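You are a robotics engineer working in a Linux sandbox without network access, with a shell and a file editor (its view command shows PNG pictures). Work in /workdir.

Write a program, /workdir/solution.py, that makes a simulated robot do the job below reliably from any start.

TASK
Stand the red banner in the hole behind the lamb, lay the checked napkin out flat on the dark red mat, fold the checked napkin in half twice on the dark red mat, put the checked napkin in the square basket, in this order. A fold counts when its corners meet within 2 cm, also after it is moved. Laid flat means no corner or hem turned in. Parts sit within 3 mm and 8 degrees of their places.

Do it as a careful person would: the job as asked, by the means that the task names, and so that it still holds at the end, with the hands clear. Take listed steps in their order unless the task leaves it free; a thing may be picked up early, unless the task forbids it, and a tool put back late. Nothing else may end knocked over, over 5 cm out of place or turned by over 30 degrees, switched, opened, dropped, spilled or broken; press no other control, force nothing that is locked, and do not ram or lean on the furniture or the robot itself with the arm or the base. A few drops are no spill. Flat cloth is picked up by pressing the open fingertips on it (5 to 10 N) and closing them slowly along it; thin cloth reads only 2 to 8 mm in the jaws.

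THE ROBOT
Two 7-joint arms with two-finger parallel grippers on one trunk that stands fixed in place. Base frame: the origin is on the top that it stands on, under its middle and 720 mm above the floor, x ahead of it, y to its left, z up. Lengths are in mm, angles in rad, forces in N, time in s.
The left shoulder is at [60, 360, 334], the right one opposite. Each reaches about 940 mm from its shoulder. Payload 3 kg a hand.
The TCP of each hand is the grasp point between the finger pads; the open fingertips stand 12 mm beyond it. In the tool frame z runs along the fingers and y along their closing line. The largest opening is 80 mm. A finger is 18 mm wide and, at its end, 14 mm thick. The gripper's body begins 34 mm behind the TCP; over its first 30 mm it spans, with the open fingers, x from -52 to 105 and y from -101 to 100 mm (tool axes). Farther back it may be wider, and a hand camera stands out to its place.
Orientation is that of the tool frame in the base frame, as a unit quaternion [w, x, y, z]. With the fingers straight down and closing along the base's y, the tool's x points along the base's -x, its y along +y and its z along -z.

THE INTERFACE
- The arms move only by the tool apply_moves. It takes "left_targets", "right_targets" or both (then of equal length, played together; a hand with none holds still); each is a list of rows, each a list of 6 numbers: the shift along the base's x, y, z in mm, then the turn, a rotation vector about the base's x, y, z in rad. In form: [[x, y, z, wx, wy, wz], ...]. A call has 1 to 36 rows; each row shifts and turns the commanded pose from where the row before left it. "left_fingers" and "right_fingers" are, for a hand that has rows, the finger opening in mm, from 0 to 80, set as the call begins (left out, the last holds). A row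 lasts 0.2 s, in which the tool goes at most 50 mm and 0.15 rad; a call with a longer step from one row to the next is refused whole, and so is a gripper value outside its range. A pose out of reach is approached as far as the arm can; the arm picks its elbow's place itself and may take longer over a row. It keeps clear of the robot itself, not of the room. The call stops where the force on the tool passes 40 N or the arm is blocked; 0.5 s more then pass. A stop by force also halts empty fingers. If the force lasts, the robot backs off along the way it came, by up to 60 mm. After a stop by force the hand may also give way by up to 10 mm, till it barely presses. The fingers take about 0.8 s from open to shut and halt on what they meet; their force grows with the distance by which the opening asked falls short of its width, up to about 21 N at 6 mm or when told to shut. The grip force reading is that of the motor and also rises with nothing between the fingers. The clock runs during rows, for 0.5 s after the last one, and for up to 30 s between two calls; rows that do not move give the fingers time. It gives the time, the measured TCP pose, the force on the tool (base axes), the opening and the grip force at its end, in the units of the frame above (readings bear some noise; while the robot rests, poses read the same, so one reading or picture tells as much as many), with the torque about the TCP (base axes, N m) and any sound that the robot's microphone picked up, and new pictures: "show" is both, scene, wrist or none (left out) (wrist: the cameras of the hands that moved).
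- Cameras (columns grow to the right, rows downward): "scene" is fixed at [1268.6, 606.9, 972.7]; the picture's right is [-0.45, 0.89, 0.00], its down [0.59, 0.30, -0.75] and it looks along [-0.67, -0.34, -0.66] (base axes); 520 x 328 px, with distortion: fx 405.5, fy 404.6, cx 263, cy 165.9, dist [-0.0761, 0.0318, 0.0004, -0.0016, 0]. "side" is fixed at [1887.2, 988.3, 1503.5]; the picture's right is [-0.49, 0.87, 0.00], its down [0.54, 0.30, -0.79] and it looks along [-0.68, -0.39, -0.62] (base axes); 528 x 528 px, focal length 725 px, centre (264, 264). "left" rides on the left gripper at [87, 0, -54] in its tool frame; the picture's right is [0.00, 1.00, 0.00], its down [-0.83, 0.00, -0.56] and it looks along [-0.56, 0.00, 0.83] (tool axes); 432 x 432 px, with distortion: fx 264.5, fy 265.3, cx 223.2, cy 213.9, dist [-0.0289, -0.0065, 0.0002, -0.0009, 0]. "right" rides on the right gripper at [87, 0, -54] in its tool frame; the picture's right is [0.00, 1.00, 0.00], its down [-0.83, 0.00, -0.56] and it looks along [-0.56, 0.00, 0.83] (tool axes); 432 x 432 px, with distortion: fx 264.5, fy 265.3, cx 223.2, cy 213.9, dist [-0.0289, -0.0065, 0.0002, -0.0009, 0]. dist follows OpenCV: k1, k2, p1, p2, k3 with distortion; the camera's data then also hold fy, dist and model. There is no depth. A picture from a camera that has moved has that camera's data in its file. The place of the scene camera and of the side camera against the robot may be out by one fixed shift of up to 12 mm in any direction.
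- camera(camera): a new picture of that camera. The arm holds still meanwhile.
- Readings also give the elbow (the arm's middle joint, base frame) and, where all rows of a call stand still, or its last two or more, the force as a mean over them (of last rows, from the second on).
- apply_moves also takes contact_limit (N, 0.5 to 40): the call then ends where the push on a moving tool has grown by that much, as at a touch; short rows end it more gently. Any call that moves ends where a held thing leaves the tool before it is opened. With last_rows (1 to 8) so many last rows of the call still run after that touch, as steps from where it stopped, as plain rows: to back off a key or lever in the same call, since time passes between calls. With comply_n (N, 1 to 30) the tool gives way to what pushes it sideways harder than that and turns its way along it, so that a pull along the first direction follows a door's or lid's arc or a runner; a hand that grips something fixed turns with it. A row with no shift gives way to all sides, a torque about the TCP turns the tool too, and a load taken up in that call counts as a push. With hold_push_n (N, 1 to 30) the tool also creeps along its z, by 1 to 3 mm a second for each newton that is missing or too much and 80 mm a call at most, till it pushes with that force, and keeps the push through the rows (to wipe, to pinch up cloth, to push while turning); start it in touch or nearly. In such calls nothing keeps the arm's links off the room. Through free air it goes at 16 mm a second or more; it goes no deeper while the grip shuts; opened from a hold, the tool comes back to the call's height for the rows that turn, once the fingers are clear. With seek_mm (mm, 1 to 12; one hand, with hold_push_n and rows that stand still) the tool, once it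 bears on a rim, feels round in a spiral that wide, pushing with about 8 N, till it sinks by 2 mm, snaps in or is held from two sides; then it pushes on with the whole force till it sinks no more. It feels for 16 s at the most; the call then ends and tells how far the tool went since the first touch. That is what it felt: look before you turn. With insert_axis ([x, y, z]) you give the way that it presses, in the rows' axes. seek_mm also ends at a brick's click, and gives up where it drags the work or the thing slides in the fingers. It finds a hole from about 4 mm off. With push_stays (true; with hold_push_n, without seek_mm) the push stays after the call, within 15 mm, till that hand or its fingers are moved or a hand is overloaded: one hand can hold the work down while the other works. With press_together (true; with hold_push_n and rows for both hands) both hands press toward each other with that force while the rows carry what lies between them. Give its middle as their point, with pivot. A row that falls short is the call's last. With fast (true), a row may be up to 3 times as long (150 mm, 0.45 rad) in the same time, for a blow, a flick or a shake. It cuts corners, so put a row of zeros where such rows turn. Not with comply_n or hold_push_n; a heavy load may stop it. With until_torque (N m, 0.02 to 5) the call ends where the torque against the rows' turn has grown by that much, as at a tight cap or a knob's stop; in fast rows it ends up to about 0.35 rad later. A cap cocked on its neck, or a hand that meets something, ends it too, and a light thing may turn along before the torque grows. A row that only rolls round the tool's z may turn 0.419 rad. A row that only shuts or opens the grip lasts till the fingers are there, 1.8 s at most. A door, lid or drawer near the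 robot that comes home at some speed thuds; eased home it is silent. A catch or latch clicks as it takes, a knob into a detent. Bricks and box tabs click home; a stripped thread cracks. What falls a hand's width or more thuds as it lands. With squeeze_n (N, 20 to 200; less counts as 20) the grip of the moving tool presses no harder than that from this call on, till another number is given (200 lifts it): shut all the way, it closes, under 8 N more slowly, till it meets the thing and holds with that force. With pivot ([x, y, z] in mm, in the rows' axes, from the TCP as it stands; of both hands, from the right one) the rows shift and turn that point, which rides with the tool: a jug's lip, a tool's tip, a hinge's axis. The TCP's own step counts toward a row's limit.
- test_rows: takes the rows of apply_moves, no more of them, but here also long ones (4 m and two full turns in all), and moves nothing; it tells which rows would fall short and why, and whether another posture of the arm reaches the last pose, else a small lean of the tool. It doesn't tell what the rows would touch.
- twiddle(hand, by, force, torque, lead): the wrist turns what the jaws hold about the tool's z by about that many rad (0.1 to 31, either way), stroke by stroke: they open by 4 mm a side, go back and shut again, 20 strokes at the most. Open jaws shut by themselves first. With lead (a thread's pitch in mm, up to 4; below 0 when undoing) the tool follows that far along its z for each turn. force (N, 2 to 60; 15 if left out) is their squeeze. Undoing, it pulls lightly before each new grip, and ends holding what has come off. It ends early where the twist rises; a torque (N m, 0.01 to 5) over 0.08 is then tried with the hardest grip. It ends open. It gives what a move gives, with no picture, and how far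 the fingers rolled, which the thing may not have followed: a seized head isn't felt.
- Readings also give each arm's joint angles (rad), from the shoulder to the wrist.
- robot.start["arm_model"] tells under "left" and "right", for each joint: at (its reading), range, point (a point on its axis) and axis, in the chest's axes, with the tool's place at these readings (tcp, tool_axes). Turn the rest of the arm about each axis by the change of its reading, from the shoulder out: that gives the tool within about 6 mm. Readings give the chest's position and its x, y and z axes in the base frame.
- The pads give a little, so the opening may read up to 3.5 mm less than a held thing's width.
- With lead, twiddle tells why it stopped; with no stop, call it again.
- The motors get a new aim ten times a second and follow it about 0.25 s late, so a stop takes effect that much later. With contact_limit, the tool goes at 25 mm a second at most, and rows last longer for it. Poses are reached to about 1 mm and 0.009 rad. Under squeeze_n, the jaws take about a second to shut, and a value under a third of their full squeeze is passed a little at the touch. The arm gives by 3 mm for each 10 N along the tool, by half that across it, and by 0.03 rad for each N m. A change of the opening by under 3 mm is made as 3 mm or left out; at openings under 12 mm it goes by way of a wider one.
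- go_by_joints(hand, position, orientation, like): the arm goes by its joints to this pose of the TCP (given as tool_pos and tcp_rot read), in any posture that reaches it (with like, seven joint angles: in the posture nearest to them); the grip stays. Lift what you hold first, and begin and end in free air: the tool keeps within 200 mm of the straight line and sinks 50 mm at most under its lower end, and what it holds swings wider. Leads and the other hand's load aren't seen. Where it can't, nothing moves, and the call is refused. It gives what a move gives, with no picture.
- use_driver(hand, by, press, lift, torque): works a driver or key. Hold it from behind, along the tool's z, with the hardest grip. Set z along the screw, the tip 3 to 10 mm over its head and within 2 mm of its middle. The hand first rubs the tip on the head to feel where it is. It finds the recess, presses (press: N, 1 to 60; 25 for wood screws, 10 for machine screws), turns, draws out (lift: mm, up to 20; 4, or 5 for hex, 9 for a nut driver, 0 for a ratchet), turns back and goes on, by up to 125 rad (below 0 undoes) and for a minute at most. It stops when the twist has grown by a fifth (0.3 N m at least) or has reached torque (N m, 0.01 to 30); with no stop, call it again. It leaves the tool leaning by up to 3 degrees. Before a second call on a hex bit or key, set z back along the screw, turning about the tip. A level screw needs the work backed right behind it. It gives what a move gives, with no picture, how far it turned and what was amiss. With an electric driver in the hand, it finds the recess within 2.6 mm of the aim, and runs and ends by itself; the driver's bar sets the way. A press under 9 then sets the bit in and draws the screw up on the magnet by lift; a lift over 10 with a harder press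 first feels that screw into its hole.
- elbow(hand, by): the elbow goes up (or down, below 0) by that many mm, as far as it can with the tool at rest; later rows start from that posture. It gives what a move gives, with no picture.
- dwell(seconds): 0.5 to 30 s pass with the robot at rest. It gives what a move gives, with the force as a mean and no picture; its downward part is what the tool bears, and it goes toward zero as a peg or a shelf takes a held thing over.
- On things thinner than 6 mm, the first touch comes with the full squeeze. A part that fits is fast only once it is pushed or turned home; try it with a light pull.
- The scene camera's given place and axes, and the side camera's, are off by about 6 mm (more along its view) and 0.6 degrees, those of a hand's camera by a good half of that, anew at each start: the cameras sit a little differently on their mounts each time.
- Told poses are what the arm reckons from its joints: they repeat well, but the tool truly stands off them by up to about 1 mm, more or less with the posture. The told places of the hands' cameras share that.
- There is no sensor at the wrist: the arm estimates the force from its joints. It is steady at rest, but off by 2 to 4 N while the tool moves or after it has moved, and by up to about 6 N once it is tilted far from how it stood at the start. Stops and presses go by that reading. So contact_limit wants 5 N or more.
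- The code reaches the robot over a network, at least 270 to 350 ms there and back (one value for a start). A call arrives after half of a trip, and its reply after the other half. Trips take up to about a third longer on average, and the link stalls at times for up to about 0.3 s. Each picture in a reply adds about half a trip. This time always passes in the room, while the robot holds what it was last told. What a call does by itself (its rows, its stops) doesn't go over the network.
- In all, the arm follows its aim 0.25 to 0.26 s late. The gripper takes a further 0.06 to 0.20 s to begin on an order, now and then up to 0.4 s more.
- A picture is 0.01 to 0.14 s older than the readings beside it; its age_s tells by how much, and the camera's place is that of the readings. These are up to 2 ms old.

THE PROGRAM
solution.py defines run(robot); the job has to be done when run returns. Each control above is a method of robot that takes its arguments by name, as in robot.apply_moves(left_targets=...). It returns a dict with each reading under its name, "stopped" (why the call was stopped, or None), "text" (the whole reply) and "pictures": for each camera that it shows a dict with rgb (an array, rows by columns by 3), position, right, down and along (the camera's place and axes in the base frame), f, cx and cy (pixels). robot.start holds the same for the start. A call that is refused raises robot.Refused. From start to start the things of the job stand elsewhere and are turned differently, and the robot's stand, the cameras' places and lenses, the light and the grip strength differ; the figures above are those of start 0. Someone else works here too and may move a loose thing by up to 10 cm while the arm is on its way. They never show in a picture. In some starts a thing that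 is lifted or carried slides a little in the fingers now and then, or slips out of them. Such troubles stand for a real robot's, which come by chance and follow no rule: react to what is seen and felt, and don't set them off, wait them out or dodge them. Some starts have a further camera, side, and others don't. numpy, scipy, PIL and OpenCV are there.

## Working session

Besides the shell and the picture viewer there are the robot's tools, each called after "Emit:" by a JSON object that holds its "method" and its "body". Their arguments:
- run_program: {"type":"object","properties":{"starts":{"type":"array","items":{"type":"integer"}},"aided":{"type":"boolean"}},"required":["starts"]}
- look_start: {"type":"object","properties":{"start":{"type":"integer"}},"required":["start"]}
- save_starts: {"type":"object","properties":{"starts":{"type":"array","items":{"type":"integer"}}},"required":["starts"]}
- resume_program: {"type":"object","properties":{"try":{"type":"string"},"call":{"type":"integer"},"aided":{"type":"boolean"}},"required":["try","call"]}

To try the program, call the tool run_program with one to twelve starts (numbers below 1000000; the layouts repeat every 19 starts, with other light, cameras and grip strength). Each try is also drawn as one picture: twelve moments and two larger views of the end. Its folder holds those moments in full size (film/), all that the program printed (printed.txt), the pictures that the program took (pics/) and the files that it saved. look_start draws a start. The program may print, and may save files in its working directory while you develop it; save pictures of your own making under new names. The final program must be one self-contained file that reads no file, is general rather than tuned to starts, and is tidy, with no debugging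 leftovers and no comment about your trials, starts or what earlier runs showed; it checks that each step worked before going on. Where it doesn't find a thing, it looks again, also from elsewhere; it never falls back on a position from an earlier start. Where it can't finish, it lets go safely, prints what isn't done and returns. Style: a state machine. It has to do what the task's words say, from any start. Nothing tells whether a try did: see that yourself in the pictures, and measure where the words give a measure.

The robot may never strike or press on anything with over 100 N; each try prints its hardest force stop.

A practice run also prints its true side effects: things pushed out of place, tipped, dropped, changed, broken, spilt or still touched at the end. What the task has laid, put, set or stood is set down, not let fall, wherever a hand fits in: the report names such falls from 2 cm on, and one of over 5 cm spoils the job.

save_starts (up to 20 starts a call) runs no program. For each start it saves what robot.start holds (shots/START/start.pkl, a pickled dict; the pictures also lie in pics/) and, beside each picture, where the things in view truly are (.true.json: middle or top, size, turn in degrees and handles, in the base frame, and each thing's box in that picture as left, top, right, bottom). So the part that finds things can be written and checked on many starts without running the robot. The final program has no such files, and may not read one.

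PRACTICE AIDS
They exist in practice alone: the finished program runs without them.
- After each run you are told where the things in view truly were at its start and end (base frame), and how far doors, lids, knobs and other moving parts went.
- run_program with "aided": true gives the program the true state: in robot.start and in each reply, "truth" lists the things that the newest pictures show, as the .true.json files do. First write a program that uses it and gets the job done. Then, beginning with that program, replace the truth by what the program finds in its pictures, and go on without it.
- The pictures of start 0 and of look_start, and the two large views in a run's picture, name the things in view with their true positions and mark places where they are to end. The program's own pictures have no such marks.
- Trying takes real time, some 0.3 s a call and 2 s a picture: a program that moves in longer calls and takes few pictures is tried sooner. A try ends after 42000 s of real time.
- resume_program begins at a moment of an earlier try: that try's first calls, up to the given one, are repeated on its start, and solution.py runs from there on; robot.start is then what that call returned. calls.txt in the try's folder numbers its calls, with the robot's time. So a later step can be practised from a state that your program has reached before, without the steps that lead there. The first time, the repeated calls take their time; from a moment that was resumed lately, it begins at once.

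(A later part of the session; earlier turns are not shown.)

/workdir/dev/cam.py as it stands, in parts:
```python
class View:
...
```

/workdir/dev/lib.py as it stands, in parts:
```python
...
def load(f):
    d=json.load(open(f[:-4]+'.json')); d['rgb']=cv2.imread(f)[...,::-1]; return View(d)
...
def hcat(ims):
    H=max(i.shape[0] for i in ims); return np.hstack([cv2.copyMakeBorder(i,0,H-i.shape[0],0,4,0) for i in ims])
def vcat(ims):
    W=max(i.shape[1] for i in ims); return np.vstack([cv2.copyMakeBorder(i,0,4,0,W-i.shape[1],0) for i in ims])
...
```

Emit:
{"method": "run_program", "body": {"starts": [0,1,3,4,5,6,7,9,11,14,16,18], "aided": true}}

```text
start 0: the program ran to its end; ended at 53 s after 21 calls; force stops 0; side effects: lamb banner is still touched; picture: runs/029_start0/film.png
truly, at the start (base frame, mm): plaster lamb middle [226.0, 230.0, 40.0], turned 152.0 degrees; easter banner middle [435.0, 214.0, 73.0], turned -84.0 degrees; checked napkin middle [599.0, 322.0, 11.0], its own corners [[504.0, 440.0, 1.0], [507.0, 224.0, 1.0], [690.0, 192.0, 1.0], [683.0, 427.0, 1.0]], 48% lying open; dark red mat top [447.0, -151.0, 4.0], turned -90.0 degrees; square basket top [361.0, 413.0, 5.0], turned -90.0 degrees; square basket middle [361.0, 413.0, 15.0], turned -90.0 degrees; white egg middle [546.0, 742.0, 71.0], turned 0.0 degrees; dye bowl middle [290.0, 750.0, 80.0], turned 0.0 degrees; white egg middle [494.0, 794.0, 71.0], turned 0.0 degrees; boiled egg tray middle [520.0, 820.0, 50.0], turned 90.0 degrees; dark red mat middle [447.0, -151.0, 2.0], turned -90.0 degrees; banner block middle [432.0, 241.0, 12.0], turned -84.0 degrees; white egg middle [546.0, 846.0, 71.0], turned 0.0 degrees; white egg middle [494.0, 898.0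, 71.0], turned 0.0 degrees; dye bowl middle [290.0, 920.0, 80.0], turned 0.0 degrees
truly, at the end (base frame, mm): plaster lamb middle [227.0, 230.0, 40.0], turned 152.0 degrees; easter banner middle [286.0, 194.0, 140.0], turned -35.0 degrees; checked napkin middle [599.0, 322.0, 11.0], its own corners [[504.0, 440.0, 1.0], [507.0, 224.0, 1.0], [690.0, 192.0, 1.0], [683.0, 427.0, 1.0]], 48% lying open; dark red mat top [447.0, -151.0, 4.0], turned -90.0 degrees; square basket top [361.0, 413.0, 5.0], turned -90.0 degrees; banner block middle [432.0, 241.0, 12.0], turned -84.0 degrees; square basket middle [361.0, 413.0, 15.0], turned -90.0 degrees; small t-shirt middle [369.0, -584.0, 52.0], its own corners (two of the hem, then the upper outer ends) [[479.0, -559.0, 55.0], [476.0, -634.0, 49.0], [397.0, -651.0, 51.0], [400.0, -521.0, 52.0]], the middle of its top edge [480.0, -582.0, 51.0], 29% lying open; folded t-shirt middle [376.0, -582.0, 31.0], turned -89.0 degrees; folded t-shirt middle [387.0, -589.0, 10.0], turned -91.0 degrees; dark red mat middle [447.0, -151.0, 2.0], turned -90.0 degrees
in t=46 l [268.7, 207.7, 132.9] F[2, -1, 1] w8.1 g21
end t=52 l [268.0, 206.5, 184.8] F[0, -1, 0] w8.1 g22

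start 1: the program ran to its end; ended at 53 s after 21 calls; force stops 0; side effects: lamb banner is still touched; picture: runs/029_start1/film.png
truly, at the start (base frame, mm): plaster lamb middle [292.0, 217.0, 40.0], turned 162.0 degrees; easter banner middle [437.0, 200.0, 73.0], turned -83.0 degrees; checked napkin middle [599.0, 322.0, 11.0], its own corners [[504.0, 440.0, 1.0], [507.0, 224.0, 1.0], [690.0, 192.0, 1.0], [683.0, 427.0, 1.0]], 48% lying open; dark red mat top [414.0, -150.0, 4.0], turned -90.0 degrees; square basket top [361.0, 413.0, 5.0], turned -90.0 degrees; square basket middle [361.0, 413.0, 15.0], turned -90.0 degrees; dark red mat middle [414.0, -150.0, 2.0], turned -90.0 degrees; white egg middle [546.0, 742.0, 71.0], turned 0.0 degrees; dye bowl middle [290.0, 750.0, 80.0], turned 0.0 degrees; banner block middle [433.0, 227.0, 12.0], turned -83.0 degrees; white egg middle [494.0, 794.0, 71.0], turned 0.0 degrees
truly, at the end (base frame, mm): plaster lamb middle [292.0, 217.0, 40.0], turned 162.0 degrees; easter banner middle [357.0, 191.0, 140.0], turned -29.0 degrees; checked napkin middle [599.0, 322.0, 11.0], its own corners [[504.0, 440.0, 1.0], [507.0, 224.0, 1.0], [690.0, 192.0, 1.0], [683.0, 427.0, 1.0]], 48% lying open; dark red mat top [414.0, -150.0, 4.0], turned -90.0 degrees; square basket top [361.0, 413.0, 5.0], turned -90.0 degrees; banner block middle [432.0, 227.0, 12.0], turned -83.0 degrees; square basket middle [361.0, 413.0, 15.0], turned -90.0 degrees; small t-shirt middle [369.0, -584.0, 52.0], its own corners (two of the hem, then the upper outer ends) [[479.0, -559.0, 55.0], [476.0, -634.0, 49.0], [397.0, -651.0, 51.0], [400.0, -521.0, 52.0]], the middle of its top edge [480.0, -582.0, 51.0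], 29% lying open; folded t-shirt middle [376.0, -582.0, 31.0], turned -89.0 degrees; folded t-shirt middle [387.0, -589.0, 10.0], turned -91.0 degrees; dark red mat middle [414.0, -150.0, 2.0], turned -90.0 degrees
in t=46 l [338.1, 201.6, 135.6] F[-3, 2, 10] w7.9 g27
end t=53 l [337.1, 201.7, 185.0] F[-1, -1, 0] w7.9 g27

start 3: the program ran to its end; ended at 54 s after 21 calls; force stops 0; side effects: lamb banner is still touched; picture: runs/029_start3/film.png
truly, at the start (base frame, mm): plaster lamb middle [225.0, 224.0, 40.0], turned 161.0 degrees; easter banner middle [430.0, 217.0, 73.0], turned -98.0 degrees; checked napkin middle [599.0, 322.0, 11.0], its own corners [[504.0, 440.0, 1.0], [507.0, 224.0, 1.0], [690.0, 192.0, 1.0], [683.0, 427.0, 1.0]], 48% lying open; dark red mat top [419.0, -157.0, 4.0], turned -89.0 degrees; square basket top [361.0, 413.0, 5.0], turned -90.0 degrees; banner block middle [433.0, 244.0, 12.0], turned -98.0 degrees; square basket middle [361.0, 413.0, 15.0], turned -90.0 degrees; white egg middle [546.0, 742.0, 71.0], turned 0.0 degrees; dark red mat middle [419.0, -157.0, 2.0], turned -89.0 degrees; dye bowl middle [290.0, 750.0, 80.0], turned 0.0 degrees; white egg middle [494.0, 794.0, 71.0], turned 0.0 degrees
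truly, at the end (base frame, mm): plaster lamb middle [225.0, 224.0, 40.0], turned 161.0 degrees; easter banner middle [287.0, 196.0, 140.0], turned -35.0 degrees; checked napkin middle [599.0, 322.0, 11.0], its own corners [[504.0, 440.0, 1.0], [507.0, 224.0, 1.0], [690.0, 192.0, 1.0], [683.0, 427.0, 1.0]], 48% lying open; dark red mat top [419.0, -157.0, 4.0], turned -89.0 degrees; square basket top [361.0, 413.0, 5.0], turned -90.0 degrees; banner block middle [432.0, 243.0, 12.0], turned -97.0 degrees; square basket middle [361.0, 413.0, 15.0], turned -90.0 degrees; small t-shirt middle [369.0, -584.0, 52.0], its own corners (two of the hem, then the upper outer ends) [[479.0, -559.0, 55.0], [476.0, -634.0, 49.0], [397.0, -651.0, 51.0], [400.0, -521.0, 52.0]], the middle of its top edge [480.0, -582.0, 51.0], 29% lying open; folded t-shirt middle [376.0, -582.0, 31.0], turned -89.0 degrees; folded t-shirt middle [387.0, -589.0, 10.0], turned -91.0 degrees; dark red mat middle [419.0, -157.0, 2.0], turned -89.0 degrees
in t=46 l [268.6, 208.5, 132.0] F[0, -2, 4] w8.2 g20
end t=54 l [269.4, 209.2, 185.0] F[1, -2, 0] w8.2 g20

start 4: the program ran to its end; ended at 55 s after 21 calls; force stops 0; side effects: lamb banner is still touched; picture: runs/029_start4/film.png
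truly, at the start (base frame, mm): plaster lamb middle [275.0, 246.0, 40.0], turned 169.0 degrees; easter banner middle [432.0, 209.0, 73.0], turned -103.0 degrees; checked napkin middle [599.0, 322.0, 11.0], its own corners [[504.0, 440.0, 1.0], [507.0, 224.0, 1.0], [690.0, 192.0, 1.0], [683.0, 427.0, 1.0]], 48% lying open; dark red mat top [438.0, -153.0, 4.0], turned -91.0 degrees; square basket top [361.0, 413.0, 5.0], turned -90.0 degrees; dark red mat middle [438.0, -153.0, 2.0], turned -91.0 degrees; square basket middle [361.0, 413.0, 15.0], turned -90.0 degrees; white egg middle [546.0, 742.0, 71.0], turned 0.0 degrees; dye bowl middle [290.0, 750.0, 80.0], turned 0.0 degrees; white egg middle [494.0, 794.0, 71.0], turned 0.0 degrees; banner block middle [438.0, 236.0, 12.0], turned -103.0 degrees; boiled egg tray middle [520.0, 820.0, 50.0], turned 90.0 degrees; white egg middle [546.0, 846.0, 71.0], turned 0.0 degrees
truly, at the end (base frame, mm): plaster lamb middle [275.0, 246.0, 40.0], turned 169.0 degrees; easter banner middle [342.0, 228.0, 140.0], turned -24.0 degrees; checked napkin middle [599.0, 322.0, 11.0], its own corners [[504.0, 440.0, 1.0], [507.0, 224.0, 1.0], [690.0, 192.0, 1.0], [683.0, 427.0, 1.0]], 48% lying open; dark red mat top [438.0, -153.0, 4.0], turned -91.0 degrees; square basket top [361.0, 413.0, 5.0], turned -90.0 degrees; banner block middle [436.0, 236.0, 12.0], turned -101.0 degrees; square basket middle [361.0, 413.0, 15.0], turned -90.0 degrees; small t-shirt middle [369.0, -584.0, 52.0], its own corners (two of the hem, then the upper outer ends) [[479.0, -559.0, 55.0], [476.0, -634.0, 49.0], [397.0, -651.0, 51.0], [400.0, -521.0, 52.0]], the middle of its top edge [480.0, -582.0, 51.0], 29% lying open; folded t-shirt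 middle [376.0, -582.0, 31.0], turned -89.0 degrees; folded t-shirt middle [387.0, -589.0, 10.0], turned -91.0 degrees; dark red mat middle [438.0, -153.0, 2.0], turned -91.0 degrees
in t=47 l [320.6, 236.9, 132.7] F[0, 0, 0] w8.0 g28
end t=55 l [321.6, 237.2, 185.4] F[-1, 0, 0] w8.0 g29

start 5: the program ran to its end; ended at 54 s after 21 calls; force stops 0; side effects: lamb banner is still touched; picture: runs/029_start5/film.png
truly, at the start (base frame, mm): plaster lamb middle [269.0, 225.0, 40.0], turned 163.0 degrees; easter banner middle [439.0, 226.0, 73.0], turned -88.0 degrees; checked napkin middle [599.0, 322.0, 11.0], its own corners [[504.0, 440.0, 1.0], [507.0, 224.0, 1.0], [690.0, 192.0, 1.0], [683.0, 427.0, 1.0]], 48% lying open; dark red mat top [398.0, -149.0, 4.0], turned -90.0 degrees; square basket top [361.0, 413.0, 5.0], turned -90.0 degrees; square basket middle [361.0, 413.0, 15.0], turned -90.0 degrees; banner block middle [438.0, 254.0, 12.0], turned -88.0 degrees; white egg middle [546.0, 742.0, 71.0], turned 0.0 degrees; dark red mat middle [398.0, -149.0, 2.0], turned -90.0 degrees; white egg middle [494.0, 794.0, 71.0], turned 0.0 degrees; dye bowl middle [290.0, 750.0, 80.0], turned 0.0 degrees
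truly, at the end (base frame, mm): plaster lamb middle [269.0, 225.0, 40.0], turned 163.0 degrees; easter banner middle [335.0, 199.0, 140.0], turned -31.0 degrees; checked napkin middle [599.0, 322.0, 11.0], its own corners [[504.0, 440.0, 1.0], [507.0, 224.0, 1.0], [690.0, 192.0, 1.0], [683.0, 427.0, 1.0]], 48% lying open; dark red mat top [398.0, -149.0, 4.0], turned -90.0 degrees; square basket top [361.0, 413.0, 5.0], turned -90.0 degrees; banner block middle [438.0, 253.0, 12.0], turned -88.0 degrees; square basket middle [361.0, 413.0, 15.0], turned -90.0 degrees; small t-shirt middle [369.0, -584.0, 52.0], its own corners (two of the hem, then the upper outer ends) [[479.0, -559.0, 55.0], [476.0, -634.0, 49.0], [397.0, -651.0, 51.0], [400.0, -521.0, 52.0]], the middle of its top edge [480.0, -582.0, 51.0], 29% lying open; folded t-shirt middle [376.0, -582.0, 31.0], turned -89.0 degrees; folded t-shirt middle [387.0, -589.0, 10.0], turned -91.0 degrees; dark red mat middle [398.0, -149.0, 2.0], turned -90.0 degrees
in t=47 l [316.0, 210.3, 135.3] F[-2, 1, 10] w8.1 g36
end t=54 l [315.1, 211.1, 184.8] F[0, 0, -1] w8.1 g36

start 6: the program crashed; ended at 12 s after 3 calls; force stops 0; side effects: none; picture: runs/029_start6/film.png
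truly, at the start (base frame, mm): plaster lamb middle [268.0, 437.0, 40.0], turned 177.0 degrees; easter banner middle [476.0, 413.0, 73.0], turned -57.0 degrees; checked napkin middle [599.0, 522.0, 11.0], its own corners [[504.0, 640.0, 1.0], [507.0, 424.0, 1.0], [690.0, 392.0, 1.0], [683.0, 627.0, 1.0]], 48% lying open; dark red mat top [394.0, 46.0, 4.0], turned -91.0 degrees; square basket top [361.0, 613.0, 5.0], turned -90.0 degrees; dark red mat middle [394.0, 46.0, 2.0], turned -91.0 degrees; dye bowl middle [290.0, 950.0, 80.0], turned 0.0 degrees
truly, at the end (base frame, mm): plaster lamb middle [268.0, 437.0, 40.0], turned 177.0 degrees; easter banner middle [476.0, 413.0, 73.0], turned -57.0 degrees; checked napkin middle [599.0, 522.0, 11.0], its own corners [[504.0, 640.0, 1.0], [507.0, 424.0, 1.0], [690.0, 392.0, 1.0], [683.0, 627.0, 1.0]], 48% lying open; dark red mat top [394.0, 46.0, 4.0], turned -91.0 degrees; square basket top [361.0, 613.0, 5.0], turned -90.0 degrees; small t-shirt middle [369.0, -384.0, 52.0], its own corners (two of the hem, then the upper outer ends) [[479.0, -359.0, 55.0], [476.0, -434.0, 49.0], [397.0, -451.0, 51.0], [400.0, -321.0, 52.0]], the middle of its top edge [480.0, -382.0, 51.0], 29% lying open; folded t-shirt middle [376.0, -382.0, 31.0], turned -89.0 degrees; folded t-shirt middle [387.0, -389.0, 10.0], turned -91.0 degrees
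Traceback (most recent call last):
  File "solution.py", line 114, in run
    g.lookat(L,v3(m['centre'],0),220,tool(0,34)); keep('pads')
                  ~^^^^^^^^^^
TypeError: 'NoneType' object is not subscriptable

start 7: the program ran to its end; ended at 56 s after 21 calls; force stops 0; side effects: lamb banner is still touched; picture: runs/029_start7/film.png
truly, at the start (base frame, mm): plaster lamb middle [273.0, 198.0, 40.0], turned 173.0 degrees; easter banner middle [403.0, 216.0, 73.0], turned -95.0 degrees; checked napkin middle [599.0, 322.0, 11.0], its own corners [[504.0, 440.0, 1.0], [507.0, 224.0, 1.0], [690.0, 192.0, 1.0], [683.0, 427.0, 1.0]], 48% lying open; dark red mat top [402.0, -154.0, 4.0], turned -90.0 degrees; square basket top [361.0, 413.0, 5.0], turned -90.0 degrees; square basket middle [361.0, 413.0, 15.0], turned -90.0 degrees; dark red mat middle [402.0, -154.0, 2.0], turned -90.0 degrees; white egg middle [546.0, 742.0, 71.0], turned 0.0 degrees; banner block middle [405.0, 243.0, 12.0], turned -95.0 degrees; white egg middle [494.0, 794.0, 71.0], turned 0.0 degrees; dye bowl middle [290.0, 750.0, 80.0], turned 0.0 degrees; boiled egg tray middle [520.0, 820.0, 50.0], turned 90.0 degrees
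truly, at the end (base frame, mm): plaster lamb middle [274.0, 198.0, 40.0], turned 173.0 degrees; easter banner middle [338.0, 180.0, 140.0], turned -33.0 degrees; checked napkin middle [599.0, 322.0, 11.0], its own corners [[504.0, 440.0, 1.0], [507.0, 224.0, 1.0], [690.0, 192.0, 1.0], [683.0, 427.0, 1.0]], 48% lying open; dark red mat top [402.0, -154.0, 4.0], turned -90.0 degrees; square basket top [361.0, 413.0, 5.0], turned -90.0 degrees; banner block middle [405.0, 243.0, 12.0], turned -95.0 degrees; square basket middle [361.0, 413.0, 15.0], turned -90.0 degrees; small t-shirt middle [369.0, -584.0, 52.0], its own corners (two of the hem, then the upper outer ends) [[479.0, -559.0, 55.0], [476.0, -634.0, 49.0], [397.0, -651.0, 51.0], [400.0, -521.0, 52.0]], the middle of its top edge [480.0, -582.0, 51.0], 29% lying open; folded t-shirt middle [376.0, -582.0, 31.0], turned -89.0 degrees; folded t-shirt middle [387.0, -589.0, 10.0], turned -91.0 degrees; dark red mat middle [402.0, -154.0, 2.0], turned -90.0 degrees
in t=48 l [319.9, 191.2, 133.1] F[-2, 0, 5] w7.9 g38
end t=55 l [319.8, 191.6, 185.2] F[-2, -1, -1] w7.9 g38

start 9: the program crashed; ended at 11 s after 3 calls; force stops 0; side effects: none; picture: runs/029_start9/film.png
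truly, at the start (base frame, mm): plaster lamb middle [278.0, 445.0, 40.0], turned 171.0 degrees; easter banner middle [438.0, 410.0, 73.0], turned -93.0 degrees; checked napkin middle [599.0, 522.0, 11.0], its own corners [[504.0, 640.0, 1.0], [507.0, 424.0, 1.0], [690.0, 392.0, 1.0], [683.0, 627.0, 1.0]], 48% lying open; dark red mat top [394.0, 48.0, 4.0], turned -92.0 degrees; square basket top [361.0, 613.0, 5.0], turned -90.0 degrees; dye bowl middle [290.0, 950.0, 80.0], turned 0.0 degrees; dark red mat middle [394.0, 48.0, 2.0], turned -92.0 degrees; square basket middle [361.0, 613.0, 15.0], turned -90.0 degrees; dye bowl middle [290.0, 1120.0, 80.0], turned 0.0 degrees
truly, at the end (base frame, mm): plaster lamb middle [278.0, 445.0, 40.0], turned 171.0 degrees; easter banner middle [438.0, 410.0, 73.0], turned -93.0 degrees; checked napkin middle [599.0, 522.0, 11.0], its own corners [[504.0, 640.0, 1.0], [507.0, 424.0, 1.0], [690.0, 392.0, 1.0], [683.0, 627.0, 1.0]], 48% lying open; dark red mat top [394.0, 48.0, 4.0], turned -92.0 degrees; square basket top [361.0, 613.0, 5.0], turned -90.0 degrees; small t-shirt middle [369.0, -384.0, 52.0], its own corners (two of the hem, then the upper outer ends) [[479.0, -359.0, 55.0], [476.0, -434.0, 49.0], [397.0, -451.0, 51.0], [400.0, -321.0, 52.0]], the middle of its top edge [480.0, -382.0, 51.0], 29% lying open; folded t-shirt middle [376.0, -382.0, 31.0], turned -89.0 degrees; folded t-shirt middle [387.0, -389.0, 10.0], turned -91.0 degrees
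Traceback (most recent call last):
  File "solution.py", line 114, in run
    g.lookat(L,v3(m['centre'],0),220,tool(0,34)); keep('pads')
                  ~^^^^^^^^^^
TypeError: 'NoneType' object is not subscriptable

start 11: the program ran to its end; ended at 52 s after 21 calls; force stops 0; side effects: lamb banner is still touched; picture: runs/029_start11/film.png
truly, at the start (base frame, mm): plaster lamb middle [214.0, 226.0, 40.0], turned 154.0 degrees; easter banner middle [355.0, 222.0, 73.0], turned -94.0 degrees; checked napkin middle [599.0, 322.0, 11.0], its own corners [[504.0, 440.0, 1.0], [507.0, 224.0, 1.0], [690.0, 192.0, 1.0], [683.0, 427.0, 1.0]], 48% lying open; dark red mat top [414.0, -150.0, 4.0], turned -90.0 degrees; square basket top [361.0, 413.0, 5.0], turned -90.0 degrees; square basket middle [361.0, 413.0, 15.0], turned -90.0 degrees; white egg middle [546.0, 742.0, 71.0], turned 0.0 degrees; dark red mat middle [414.0, -150.0, 2.0], turned -90.0 degrees; white egg middle [494.0, 794.0, 71.0], turned 0.0 degrees; dye bowl middle [290.0, 750.0, 80.0], turned 0.0 degrees; banner block middle [357.0, 249.0, 12.0], turned -94.0 degrees; boiled egg tray middle [520.0, 820.0, 50.0], turned 90.0 degrees; white egg middle [546.0, 846.0, 71.0], turned 0.0 degrees
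truly, at the end (base frame, mm): plaster lamb middle [214.0, 226.0, 40.0], turned 154.0 degrees; easter banner middle [275.0, 191.0, 140.0], turned -39.0 degrees; checked napkin middle [599.0, 322.0, 11.0], its own corners [[504.0, 440.0, 1.0], [507.0, 224.0, 1.0], [690.0, 192.0, 1.0], [683.0, 427.0, 1.0]], 48% lying open; dark red mat top [414.0, -150.0, 4.0], turned -90.0 degrees; square basket top [361.0, 413.0, 5.0], turned -90.0 degrees; banner block middle [357.0, 249.0, 12.0], turned -94.0 degrees; small t-shirt middle [369.0, -584.0, 52.0], its own corners (two of the hem, then the upper outer ends) [[479.0, -559.0, 55.0], [476.0, -634.0, 49.0], [397.0, -651.0, 51.0], [400.0, -521.0, 52.0]], the middle of its top edge [480.0, -582.0, 51.0], 29% lying open; square basket middle [361.0, 413.0, 15.0], turned -90.0 degrees; folded t-shirt middle [376.0, -582.0, 31.0], turned -89.0 degrees; dark red mat middle [414.0, -150.0, 2.0], turned -90.0 degrees
in t=45 l [258.3, 205.0, 135.0] F[0, 1, 10] w8.0 g40
end t=52 l [257.4, 205.2, 183.9] F[1, -1, 1] w8.0 g40

start 14: the program ran to its end; ended at 55 s after 21 calls; force stops 0; side effects: lamb banner is still touched; picture: runs/029_start14/film.png
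truly, at the start (base frame, mm): plaster lamb middle [251.0, 217.0, 40.0], turned -159.0 degrees; easter banner middle [406.0, 202.0, 73.0], turned -100.0 degrees; checked napkin middle [599.0, 322.0, 11.0], its own corners [[504.0, 440.0, 1.0], [507.0, 224.0, 1.0], [690.0, 192.0, 1.0], [683.0, 427.0, 1.0]], 48% lying open; dark red mat top [420.0, -154.0, 4.0], turned -91.0 degrees; square basket top [361.0, 413.0, 5.0], turned -90.0 degrees; square basket middle [361.0, 413.0, 15.0], turned -90.0 degrees; white egg middle [546.0, 742.0, 71.0], turned 0.0 degrees; dye bowl middle [290.0, 750.0, 80.0], turned 0.0 degrees; banner block middle [411.0, 229.0, 12.0], turned -100.0 degrees; white egg middle [494.0, 794.0, 71.0], turned 0.0 degrees; dark red mat middle [420.0, -154.0, 2.0], turned -91.0 degrees
truly, at the end (base frame, mm): plaster lamb middle [251.0, 218.0, 40.0], turned -158.0 degrees; easter banner middle [314.0, 223.0, 139.0], turned -28.0 degrees; checked napkin middle [599.0, 322.0, 11.0], its own corners [[504.0, 440.0, 1.0], [507.0, 224.0, 1.0], [690.0, 192.0, 1.0], [683.0, 427.0, 1.0]], 48% lying open; dark red mat top [420.0, -154.0, 4.0], turned -91.0 degrees; square basket top [361.0, 413.0, 5.0], turned -90.0 degrees; banner block middle [411.0, 229.0, 12.0], turned -100.0 degrees; square basket middle [361.0, 413.0, 15.0], turned -90.0 degrees; small t-shirt middle [369.0, -584.0, 52.0], its own corners (two of the hem, then the upper outer ends) [[479.0, -559.0, 55.0], [476.0, -634.0, 49.0], [397.0, -651.0, 51.0], [400.0, -521.0, 52.0]], the middle of its top edge [480.0, -582.0, 51.0], 29% lying open; folded t-shirt middle [376.0, -582.0, 31.0], turned -89.0 degrees; folded t-shirt middle [387.0, -589.0, 10.0], turned -91.0 degrees;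 dark red mat middle [420.0, -154.0, 2.0], turned -91.0 degrees
in t=47 l [294.7, 233.5, 131.8] F[2, 1, -1] w7.8 g42
end t=54 l [295.0, 232.8, 184.6] F[2, 1, 0] w7.8 g43

start 16: the program ran to its end; ended at 53 s after 21 calls; force stops 0; side effects: lamb banner is still touched; picture: runs/029_start16/film.png
truly, at the start (base frame, mm): plaster lamb middle [229.0, 228.0, 40.0], turned -163.0 degrees; easter banner middle [341.0, 224.0, 73.0], turned -95.0 degrees; checked napkin middle [599.0, 322.0, 11.0], its own corners [[504.0, 440.0, 1.0], [507.0, 224.0, 1.0], [690.0, 192.0, 1.0], [683.0, 427.0, 1.0]], 48% lying open; dark red mat top [404.0, -149.0, 4.0], turned -91.0 degrees; square basket top [361.0, 413.0, 5.0], turned -90.0 degrees; square basket middle [361.0, 413.0, 15.0], turned -90.0 degrees; white egg middle [546.0, 742.0, 71.0], turned 0.0 degrees; white egg middle [494.0, 794.0, 71.0], turned 0.0 degrees; dye bowl middle [290.0, 750.0, 80.0], turned 0.0 degrees; banner block middle [343.0, 251.0, 12.0], turned -95.0 degrees; boiled egg tray middle [520.0, 820.0, 50.0], turned 90.0 degrees; dark red mat middle [404.0, -149.0, 2.0], turned -91.0 degrees; white egg middle [546.0, 846.0, 71.0], turned 0.0 degrees
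truly, at the end (base frame, mm): plaster lamb middle [229.0, 228.0, 40.0], turned -163.0 degrees; easter banner middle [294.0, 232.0, 140.0], turned -28.0 degrees; checked napkin middle [599.0, 322.0, 11.0], its own corners [[504.0, 440.0, 1.0], [507.0, 224.0, 1.0], [690.0, 192.0, 1.0], [683.0, 427.0, 1.0]], 48% lying open; dark red mat top [404.0, -149.0, 4.0], turned -91.0 degrees; square basket top [361.0, 413.0, 5.0], turned -90.0 degrees; banner block middle [342.0, 251.0, 12.0], turned -94.0 degrees; square basket middle [361.0, 413.0, 15.0], turned -90.0 degrees; small t-shirt middle [369.0, -584.0, 52.0], its own corners (two of the hem, then the upper outer ends) [[479.0, -559.0, 55.0], [476.0, -634.0, 49.0], [397.0, -651.0, 51.0], [400.0, -521.0, 52.0]], the middle of its top edge [480.0, -582.0, 51.0], 29% lying open; folded t-shirt middle [376.0, -582.0, 31.0], turned -89.0 degrees; folded t-shirt middle [387.0, -589.0, 10.0], turned -91.0 degrees
in t=45 l [274.9, 242.3, 135.9] F[-3, 2, 16] w8.1 g42
end t=52 l [274.0, 242.6, 185.3] F[0, 1, -2] w8.1 g42

start 18: the program ran to its end; ended at 52 s after 21 calls; force stops 0; side effects: lamb banner is still touched; picture: runs/029_start18/film.png
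truly, at the start (base frame, mm): plaster lamb middle [271.0, 226.0, 40.0], turned 153.0 degrees; easter banner middle [408.0, 218.0, 73.0], turned -81.0 degrees; checked napkin middle [599.0, 322.0, 11.0], its own corners [[504.0, 440.0, 1.0], [507.0, 224.0, 1.0], [690.0, 192.0, 1.0], [683.0, 427.0, 1.0]], 48% lying open; dark red mat top [406.0, -148.0, 4.0], turned -91.0 degrees; square basket top [361.0, 413.0, 5.0], turned -90.0 degrees; square basket middle [361.0, 413.0, 15.0], turned -90.0 degrees; white egg middle [546.0, 742.0, 71.0], turned 0.0 degrees; dye bowl middle [290.0, 750.0, 80.0], turned 0.0 degrees; dark red mat middle [406.0, -148.0, 2.0], turned -91.0 degrees; white egg middle [494.0, 794.0, 71.0], turned 0.0 degrees; banner block middle [404.0, 245.0, 12.0], turned -81.0 degrees; boiled egg tray middle [520.0, 820.0, 50.0], turned 90.0 degrees; white egg middle [546.0, 846.0, 71.0], turned 0.0 degrees
truly, at the end (base frame, mm): plaster lamb middle [271.0, 226.0, 40.0], turned 153.0 degrees; easter banner middle [333.0, 193.0, 140.0], turned -31.0 degrees; checked napkin middle [599.0, 322.0, 11.0], its own corners [[504.0, 440.0, 1.0], [507.0, 224.0, 1.0], [690.0, 192.0, 1.0], [683.0, 427.0, 1.0]], 48% lying open; dark red mat top [406.0, -148.0, 4.0], turned -91.0 degrees; square basket top [361.0, 413.0, 5.0], turned -90.0 degrees; banner block middle [403.0, 245.0, 12.0], turned -80.0 degrees; square basket middle [361.0, 413.0, 15.0], turned -90.0 degrees; small t-shirt middle [369.0, -584.0, 52.0], its own corners (two of the hem, then the upper outer ends) [[479.0, -559.0, 55.0], [476.0, -634.0, 49.0], [397.0, -651.0, 51.0], [400.0, -521.0, 52.0]], the middle of its top edge [480.0, -582.0, 51.0], 29% lying open; folded t-shirt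 middle [376.0, -582.0, 31.0], turned -89.0 degrees; folded t-shirt middle [387.0, -589.0, 10.0], turned -91.0 degrees; dark red mat middle [406.0, -148.0, 2.0], turned -91.0 degrees
in t=45 l [314.5, 203.2, 135.4] F[-2, 1, 11] w8.0 g41
end t=52 l [313.8, 204.2, 185.1] F[0, 0, 0] w8.0 g41
```

```bash
cd /workdir/dev; cat > sets.py <<'E'
from lib import *
S={int(f.split('start')[1].split('/')[0]):pickle.load(open(f,'rb')) for f in glob.glob('/workdir/runs/029_*/set.pkl')}
def V(s,n): return View(S[s][n]['pictures']['left'])
E
python -c "
from sets import *
r=lambda v: cv2.resize(v.rgb[...,::-1],(288,288),interpolation=cv2.INTER_AREA)
a=hcat([r(V(s,'s1')) for s in (0,3,5,11,16)])
b=hcat([r(V(4,n)) for n in ('s0','pads','h0','h1','h2')])
c=hcat([r(V(14,n)) for n in ('b0','b1','b2')]+[r(load(f)) for f in sorted(glob.glob('../runs/029_start6/pics/*left.png'))[-2:]])
cv2.imwrite('../tmp/m.png',vcat([a,b,c]))"
```

```text
(no output)
```

View /workdir/tmp/m.png

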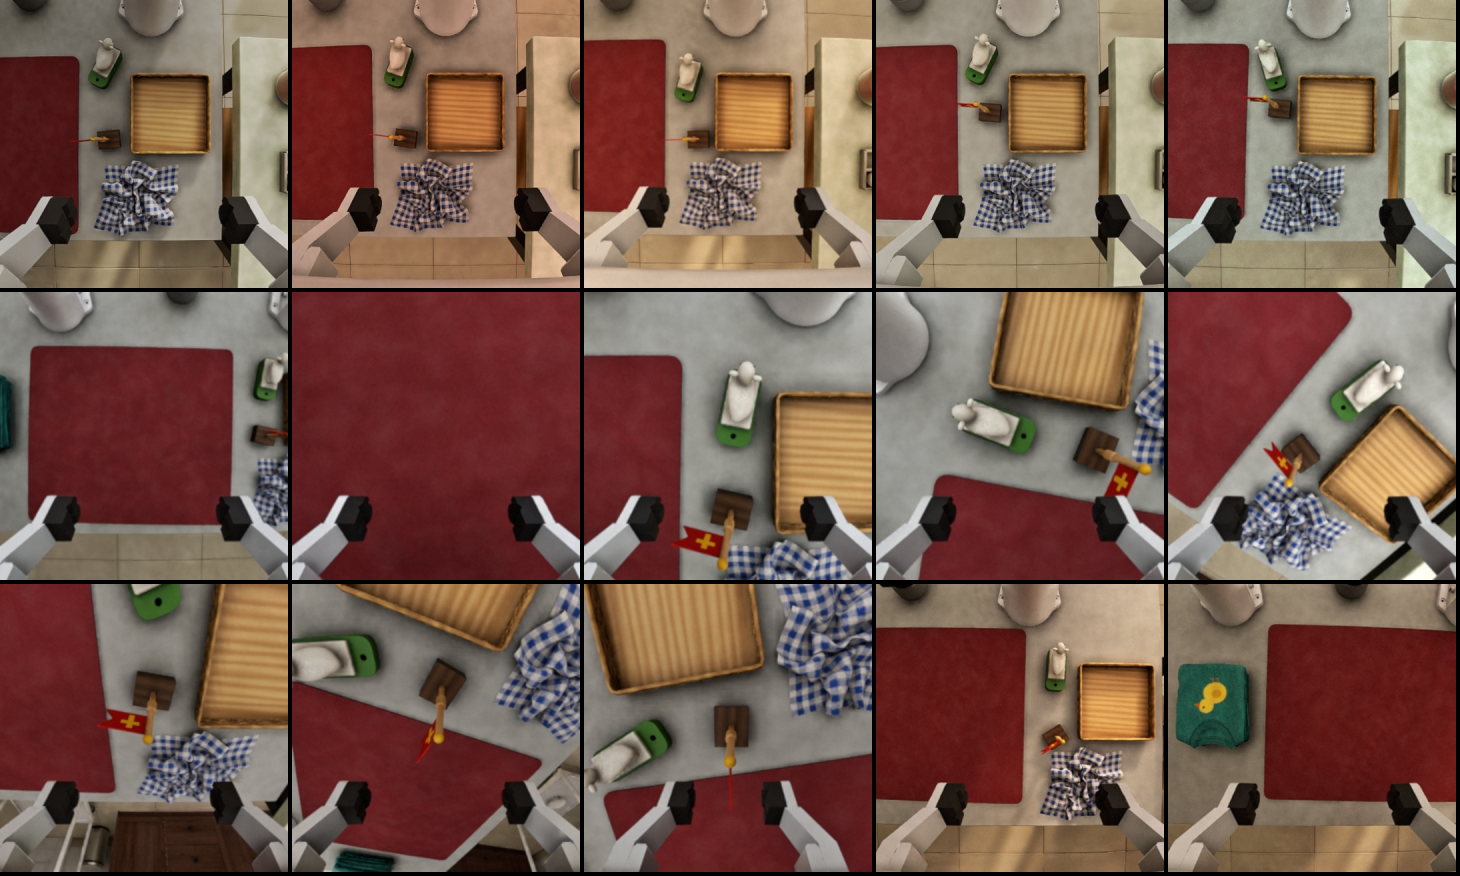

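```bash
cd /workdir; ls; ls dev runs | head -150; cat dev/b2.py; cat dev/cam.py
```

```text
dev
pics
runs
shots
solution.py
start0
tmp
dev:
b2.py
base.py
cam.py
e1.py
e10.py
e11.py
e12.py
e13.py
e14.py
e15.py
e16.py
e17.py
e18.py
e19.py
e2.py
e3.py
e4.py
e5.py
e6.py
e7.py
e8.py
e9.py
kin.py
lib.py
mont.py
sets.py
summ.py
x.py

runs:
002_start0
003_start1
004_start1
005_start1
005_start3
005_start6
006_start1
006_start3
006_start6
007_start2
008_start2
009_start2
010_start2
011_start2
012_start2
013_start2
014_start2
015_start2
016_start2
017_start2
018_start2
018_start3
019_start3
020_start2
021_start2
022_start2
023_start2
024_start2
025_start2
026_start2
027_start2
028_start10
028_start2
028_start3
029_start0
029_start1
029_start11
029_start14
029_start16
029_start18
029_start3
029_start4
029_start5
029_start6
029_start7
029_start9
import time, pickle
import numpy as np
import cv2
from scipy.spatial.transform import Rotation as Rot
L, R_ = 'left', 'right'
DOWN = np.diag([-1.0, 1, -1])
def tool(yaw=0, pitch=0, roll=0): return Rot.from_euler('ZYX', [yaw, pitch, roll], degrees=True).as_matrix() @ DOWN
CAM_AT = np.array([87.0, 0, -54]); CAM_ALONG = np.array([-0.5624, 0, 0.8269])
def unit(v): return np.asarray(v, float) / np.linalg.norm(v)
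def v3(p, z): return np.array([p[0], p[1], z], float)
def yaw_for(d, near):
    y = np.degrees(np.arctan2(-d[0], d[1])); return (y - near + 90) % 180 - 90 + near
def thing(truth, name):
    for t in truth:
        if t['name'] == name and 'centre' in t: return t
class Rig:
    def __init__(s, robot):
        s.r = robot; s.last = robot.start; s.truth = robot.start.get('truth'); s.cmd = {}; s.sync()
    def sync(s):
        for h in (L, R_): s.cmd[h] = (s.pos(h), s.rot(h))
    def pos(s, h): return np.array(s.last[h + '_tool_pos'], float)
    def rot(s, h):
        w, x, y, z = s.last[h + '_tcp_rot']; return Rot.from_quat([x, y, z, w]).as_matrix()
    def take(s, rep):
        if 'left_tool_pos' in rep: s.last = rep
        if rep.get('truth'): s.truth = rep['truth']
        return rep
    def say(s, tag, hands=(L, R_)):
        Q = s.last
        print(tag, 't=%.0f' % Q['t'], ' | '.join('%s %s F%s w%.1f g%.0f' % (h[0], Q[h + '_tool_pos'], [round(f) for f in Q[h + '_wrist_force']], Q[h + '_gripper_width'], Q[h + '_finger_force']) for h in hands))
    def path(s, paths, step=40, turn=0.13, fingers=None, show=None, **kw):
        cur = {h: s.cmd[h] for h in paths}; rows = {h: [] for h in paths}
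        for k in range(len(next(iter(paths.values())))):
            d = {}
            for h in paths:
                p, R = paths[h][k]
                p = cur[h][0] if p is None else np.array(p, float); R = cur[h][1] if R is None else R
                d[h] = np.r_[p - cur[h][0], Rot.from_matrix(R @ cur[h][1].T).as_rotvec()]; cur[h] = (p, R)
            st = step[k] if isinstance(step, list) else step
            n = max(1, int(np.ceil(max(max(np.linalg.norm(v[:3]) / st, np.linalg.norm(v[3:]) / turn) for v in d.values()))))
            for h in paths: rows[h] += [(d[h] / n).tolist()] * n
        N = len(next(iter(rows.values())))
        for i in range(0, N, 36):
            a = {h + '_targets': rows[h][i:i + 36] for h in paths}
            if fingers is not None and i == 0:
                for h in paths: a[h + '_fingers'] = fingers[h] if isinstance(fingers, dict) else fingers
            if show and i + 36 >= N: a['show'] = show
            rep = s.take(s.r.apply_moves(**a, **kw))
            if rep['stopped'] or 'short' in rep['text']:
                print('!!', rep['stopped'], '//', rep['text'].split('\n')[-1][:300]); s.sync(); return rep
        s.cmd.update(cur)
        return rep
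    def go(s, h, p=None, R=None, **kw): return s.path({h: [(p, R)]}, **kw)
    def by(s, d, **kw): return s.path({h: [(s.cmd[h][0] + d[h], None)] for h in d}, **kw)
    def z(s, hs, z, **kw): return s.path({h: [(v3(s.cmd[h][0], z), None)] for h in hs}, **kw)
    def grip(s, hands, w, n=1, **kw):
        a = {}
        for h in hands: a[h + '_targets'] = [[0] * 6] * n; a[h + '_fingers'] = w[h] if isinstance(w, dict) else w
        rep = s.take(s.r.apply_moves(**a, **kw))
        if rep['stopped']: print('!!', rep['stopped']); s.sync()
    def shut(s, hands, w=0, n=5, **kw):
        a = {}
        for h in hands: a[h + '_targets'] = [[0.02 * (-1) ** i, 0, 0, 0, 0, 0] for i in range(n)]; a[h + '_fingers'] = w
        rep = s.take(s.r.apply_moves(**a, **kw))
        if rep['stopped']: print('!!', rep['stopped']); s.sync()
    def cam(s, c): return s.take(s.r.camera(camera=c))
    def lookat(s, h, target, dist, R, **kw):
        p = np.array(target, float) - dist * (R @ CAM_ALONG) - R @ CAM_AT
        return s.go(h, p, R, show='wrist', **kw)
def nap(g, tag=''):
    t = thing(g.truth, 'checked napkin')
    if t: print('   NAP', tag, ' '.join('%d,%d,%d' % tuple(p) for p in t['own_corners']), 'top', t['top_z'], 'open', t['lies_open'], *[(k,v) for k,v in t.items() if k not in ('name','centre','corners','own_corners','top_z','lies_open','box')])
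    return t and np.array(t['own_corners'])
def drop(R, w):
    return max(-(R @ [x, y, 12])[2] for x in (-9, 9) for y in (-w / 2 - 14, w / 2 + 14))
def press(g, tg, z0, w, depth=2.0, high=70, show=None):
    W = w if isinstance(w, dict) else {h: w for h in tg}
    zc = {h: z0 + 0.3 + drop(tg[h][1], W[h]) for h in tg}
    if high: g.path({h: [(v3(tg[h][0], z0 + high), tg[h][1])] for h in tg}, fingers=w)
    g.path({h: [(v3(tg[h][0], zc[h] + dz), tg[h][1]) for dz in (8, 3, -depth, -depth)] for h in tg}, step=[25, 2.5, 0.8, 1], show=show); g.say('pressed', list(tg))
class View:
    def __init__(s, pic):
        s.rgb = np.ascontiguousarray(pic['rgb']).astype(np.uint8)
        s.o = np.array(pic['position'], float)
        s.A = np.array([pic['right'], pic['down'], pic['along']], float)
        s.K = np.array([[pic['f'], 0, pic['cx']], [0, pic.get('fy', pic['f']), pic['cy']], [0, 0, 1.0]])
        s.D = np.array(pic['dist'], float) if pic.get('dist') is not None else np.zeros(5)
    def px(s, P):
        P = np.asarray(P, float); c = (P - s.o) @ s.A.T
        z = np.maximum(c[..., 2], 1e-6); x, y = c[..., 0] / z, c[..., 1] / z
        k1, k2, p1, p2, k3 = s.D; r2 = np.minimum(x * x + y * y, 2.0); k = 1 + r2 * (k1 + r2 * (k2 + r2 * k3))
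        u = x * k + 2 * p1 * x * y + p2 * (r2 + 2 * x * x); v = y * k + p1 * (r2 + 2 * y * y) + 2 * p2 * x * y
        return np.stack([u * s.K[0, 0] + s.K[0, 2], v * s.K[1, 1] + s.K[1, 2]], -1)
    def ray(s, uv):
        uv = np.asarray(uv, float)
        n = cv2.undistortPoints(uv.reshape(-1, 1, 2), s.K, s.D).reshape(-1, 2)
        d = np.c_[n, np.ones(len(n))] @ s.A
        return (d / np.linalg.norm(d, axis=1, keepdims=True)).reshape(uv.shape[:-1] + (3,))
    def on(s, uv, z):
        d = s.ray(uv); return s.o + d * ((z - s.o[2]) / d[..., 2:3])
def tri(pairs):
    M = np.zeros((3, 3)); b = np.zeros(3)
    for v, uv in pairs:
        d = v.ray(uv); N = np.eye(3) - np.outer(d, d); M += N; b += N @ v.o
    P = np.linalg.solve(M, b)
    return P, [np.round(v.px(P) - uv, 1) for v, uv in pairs]
```

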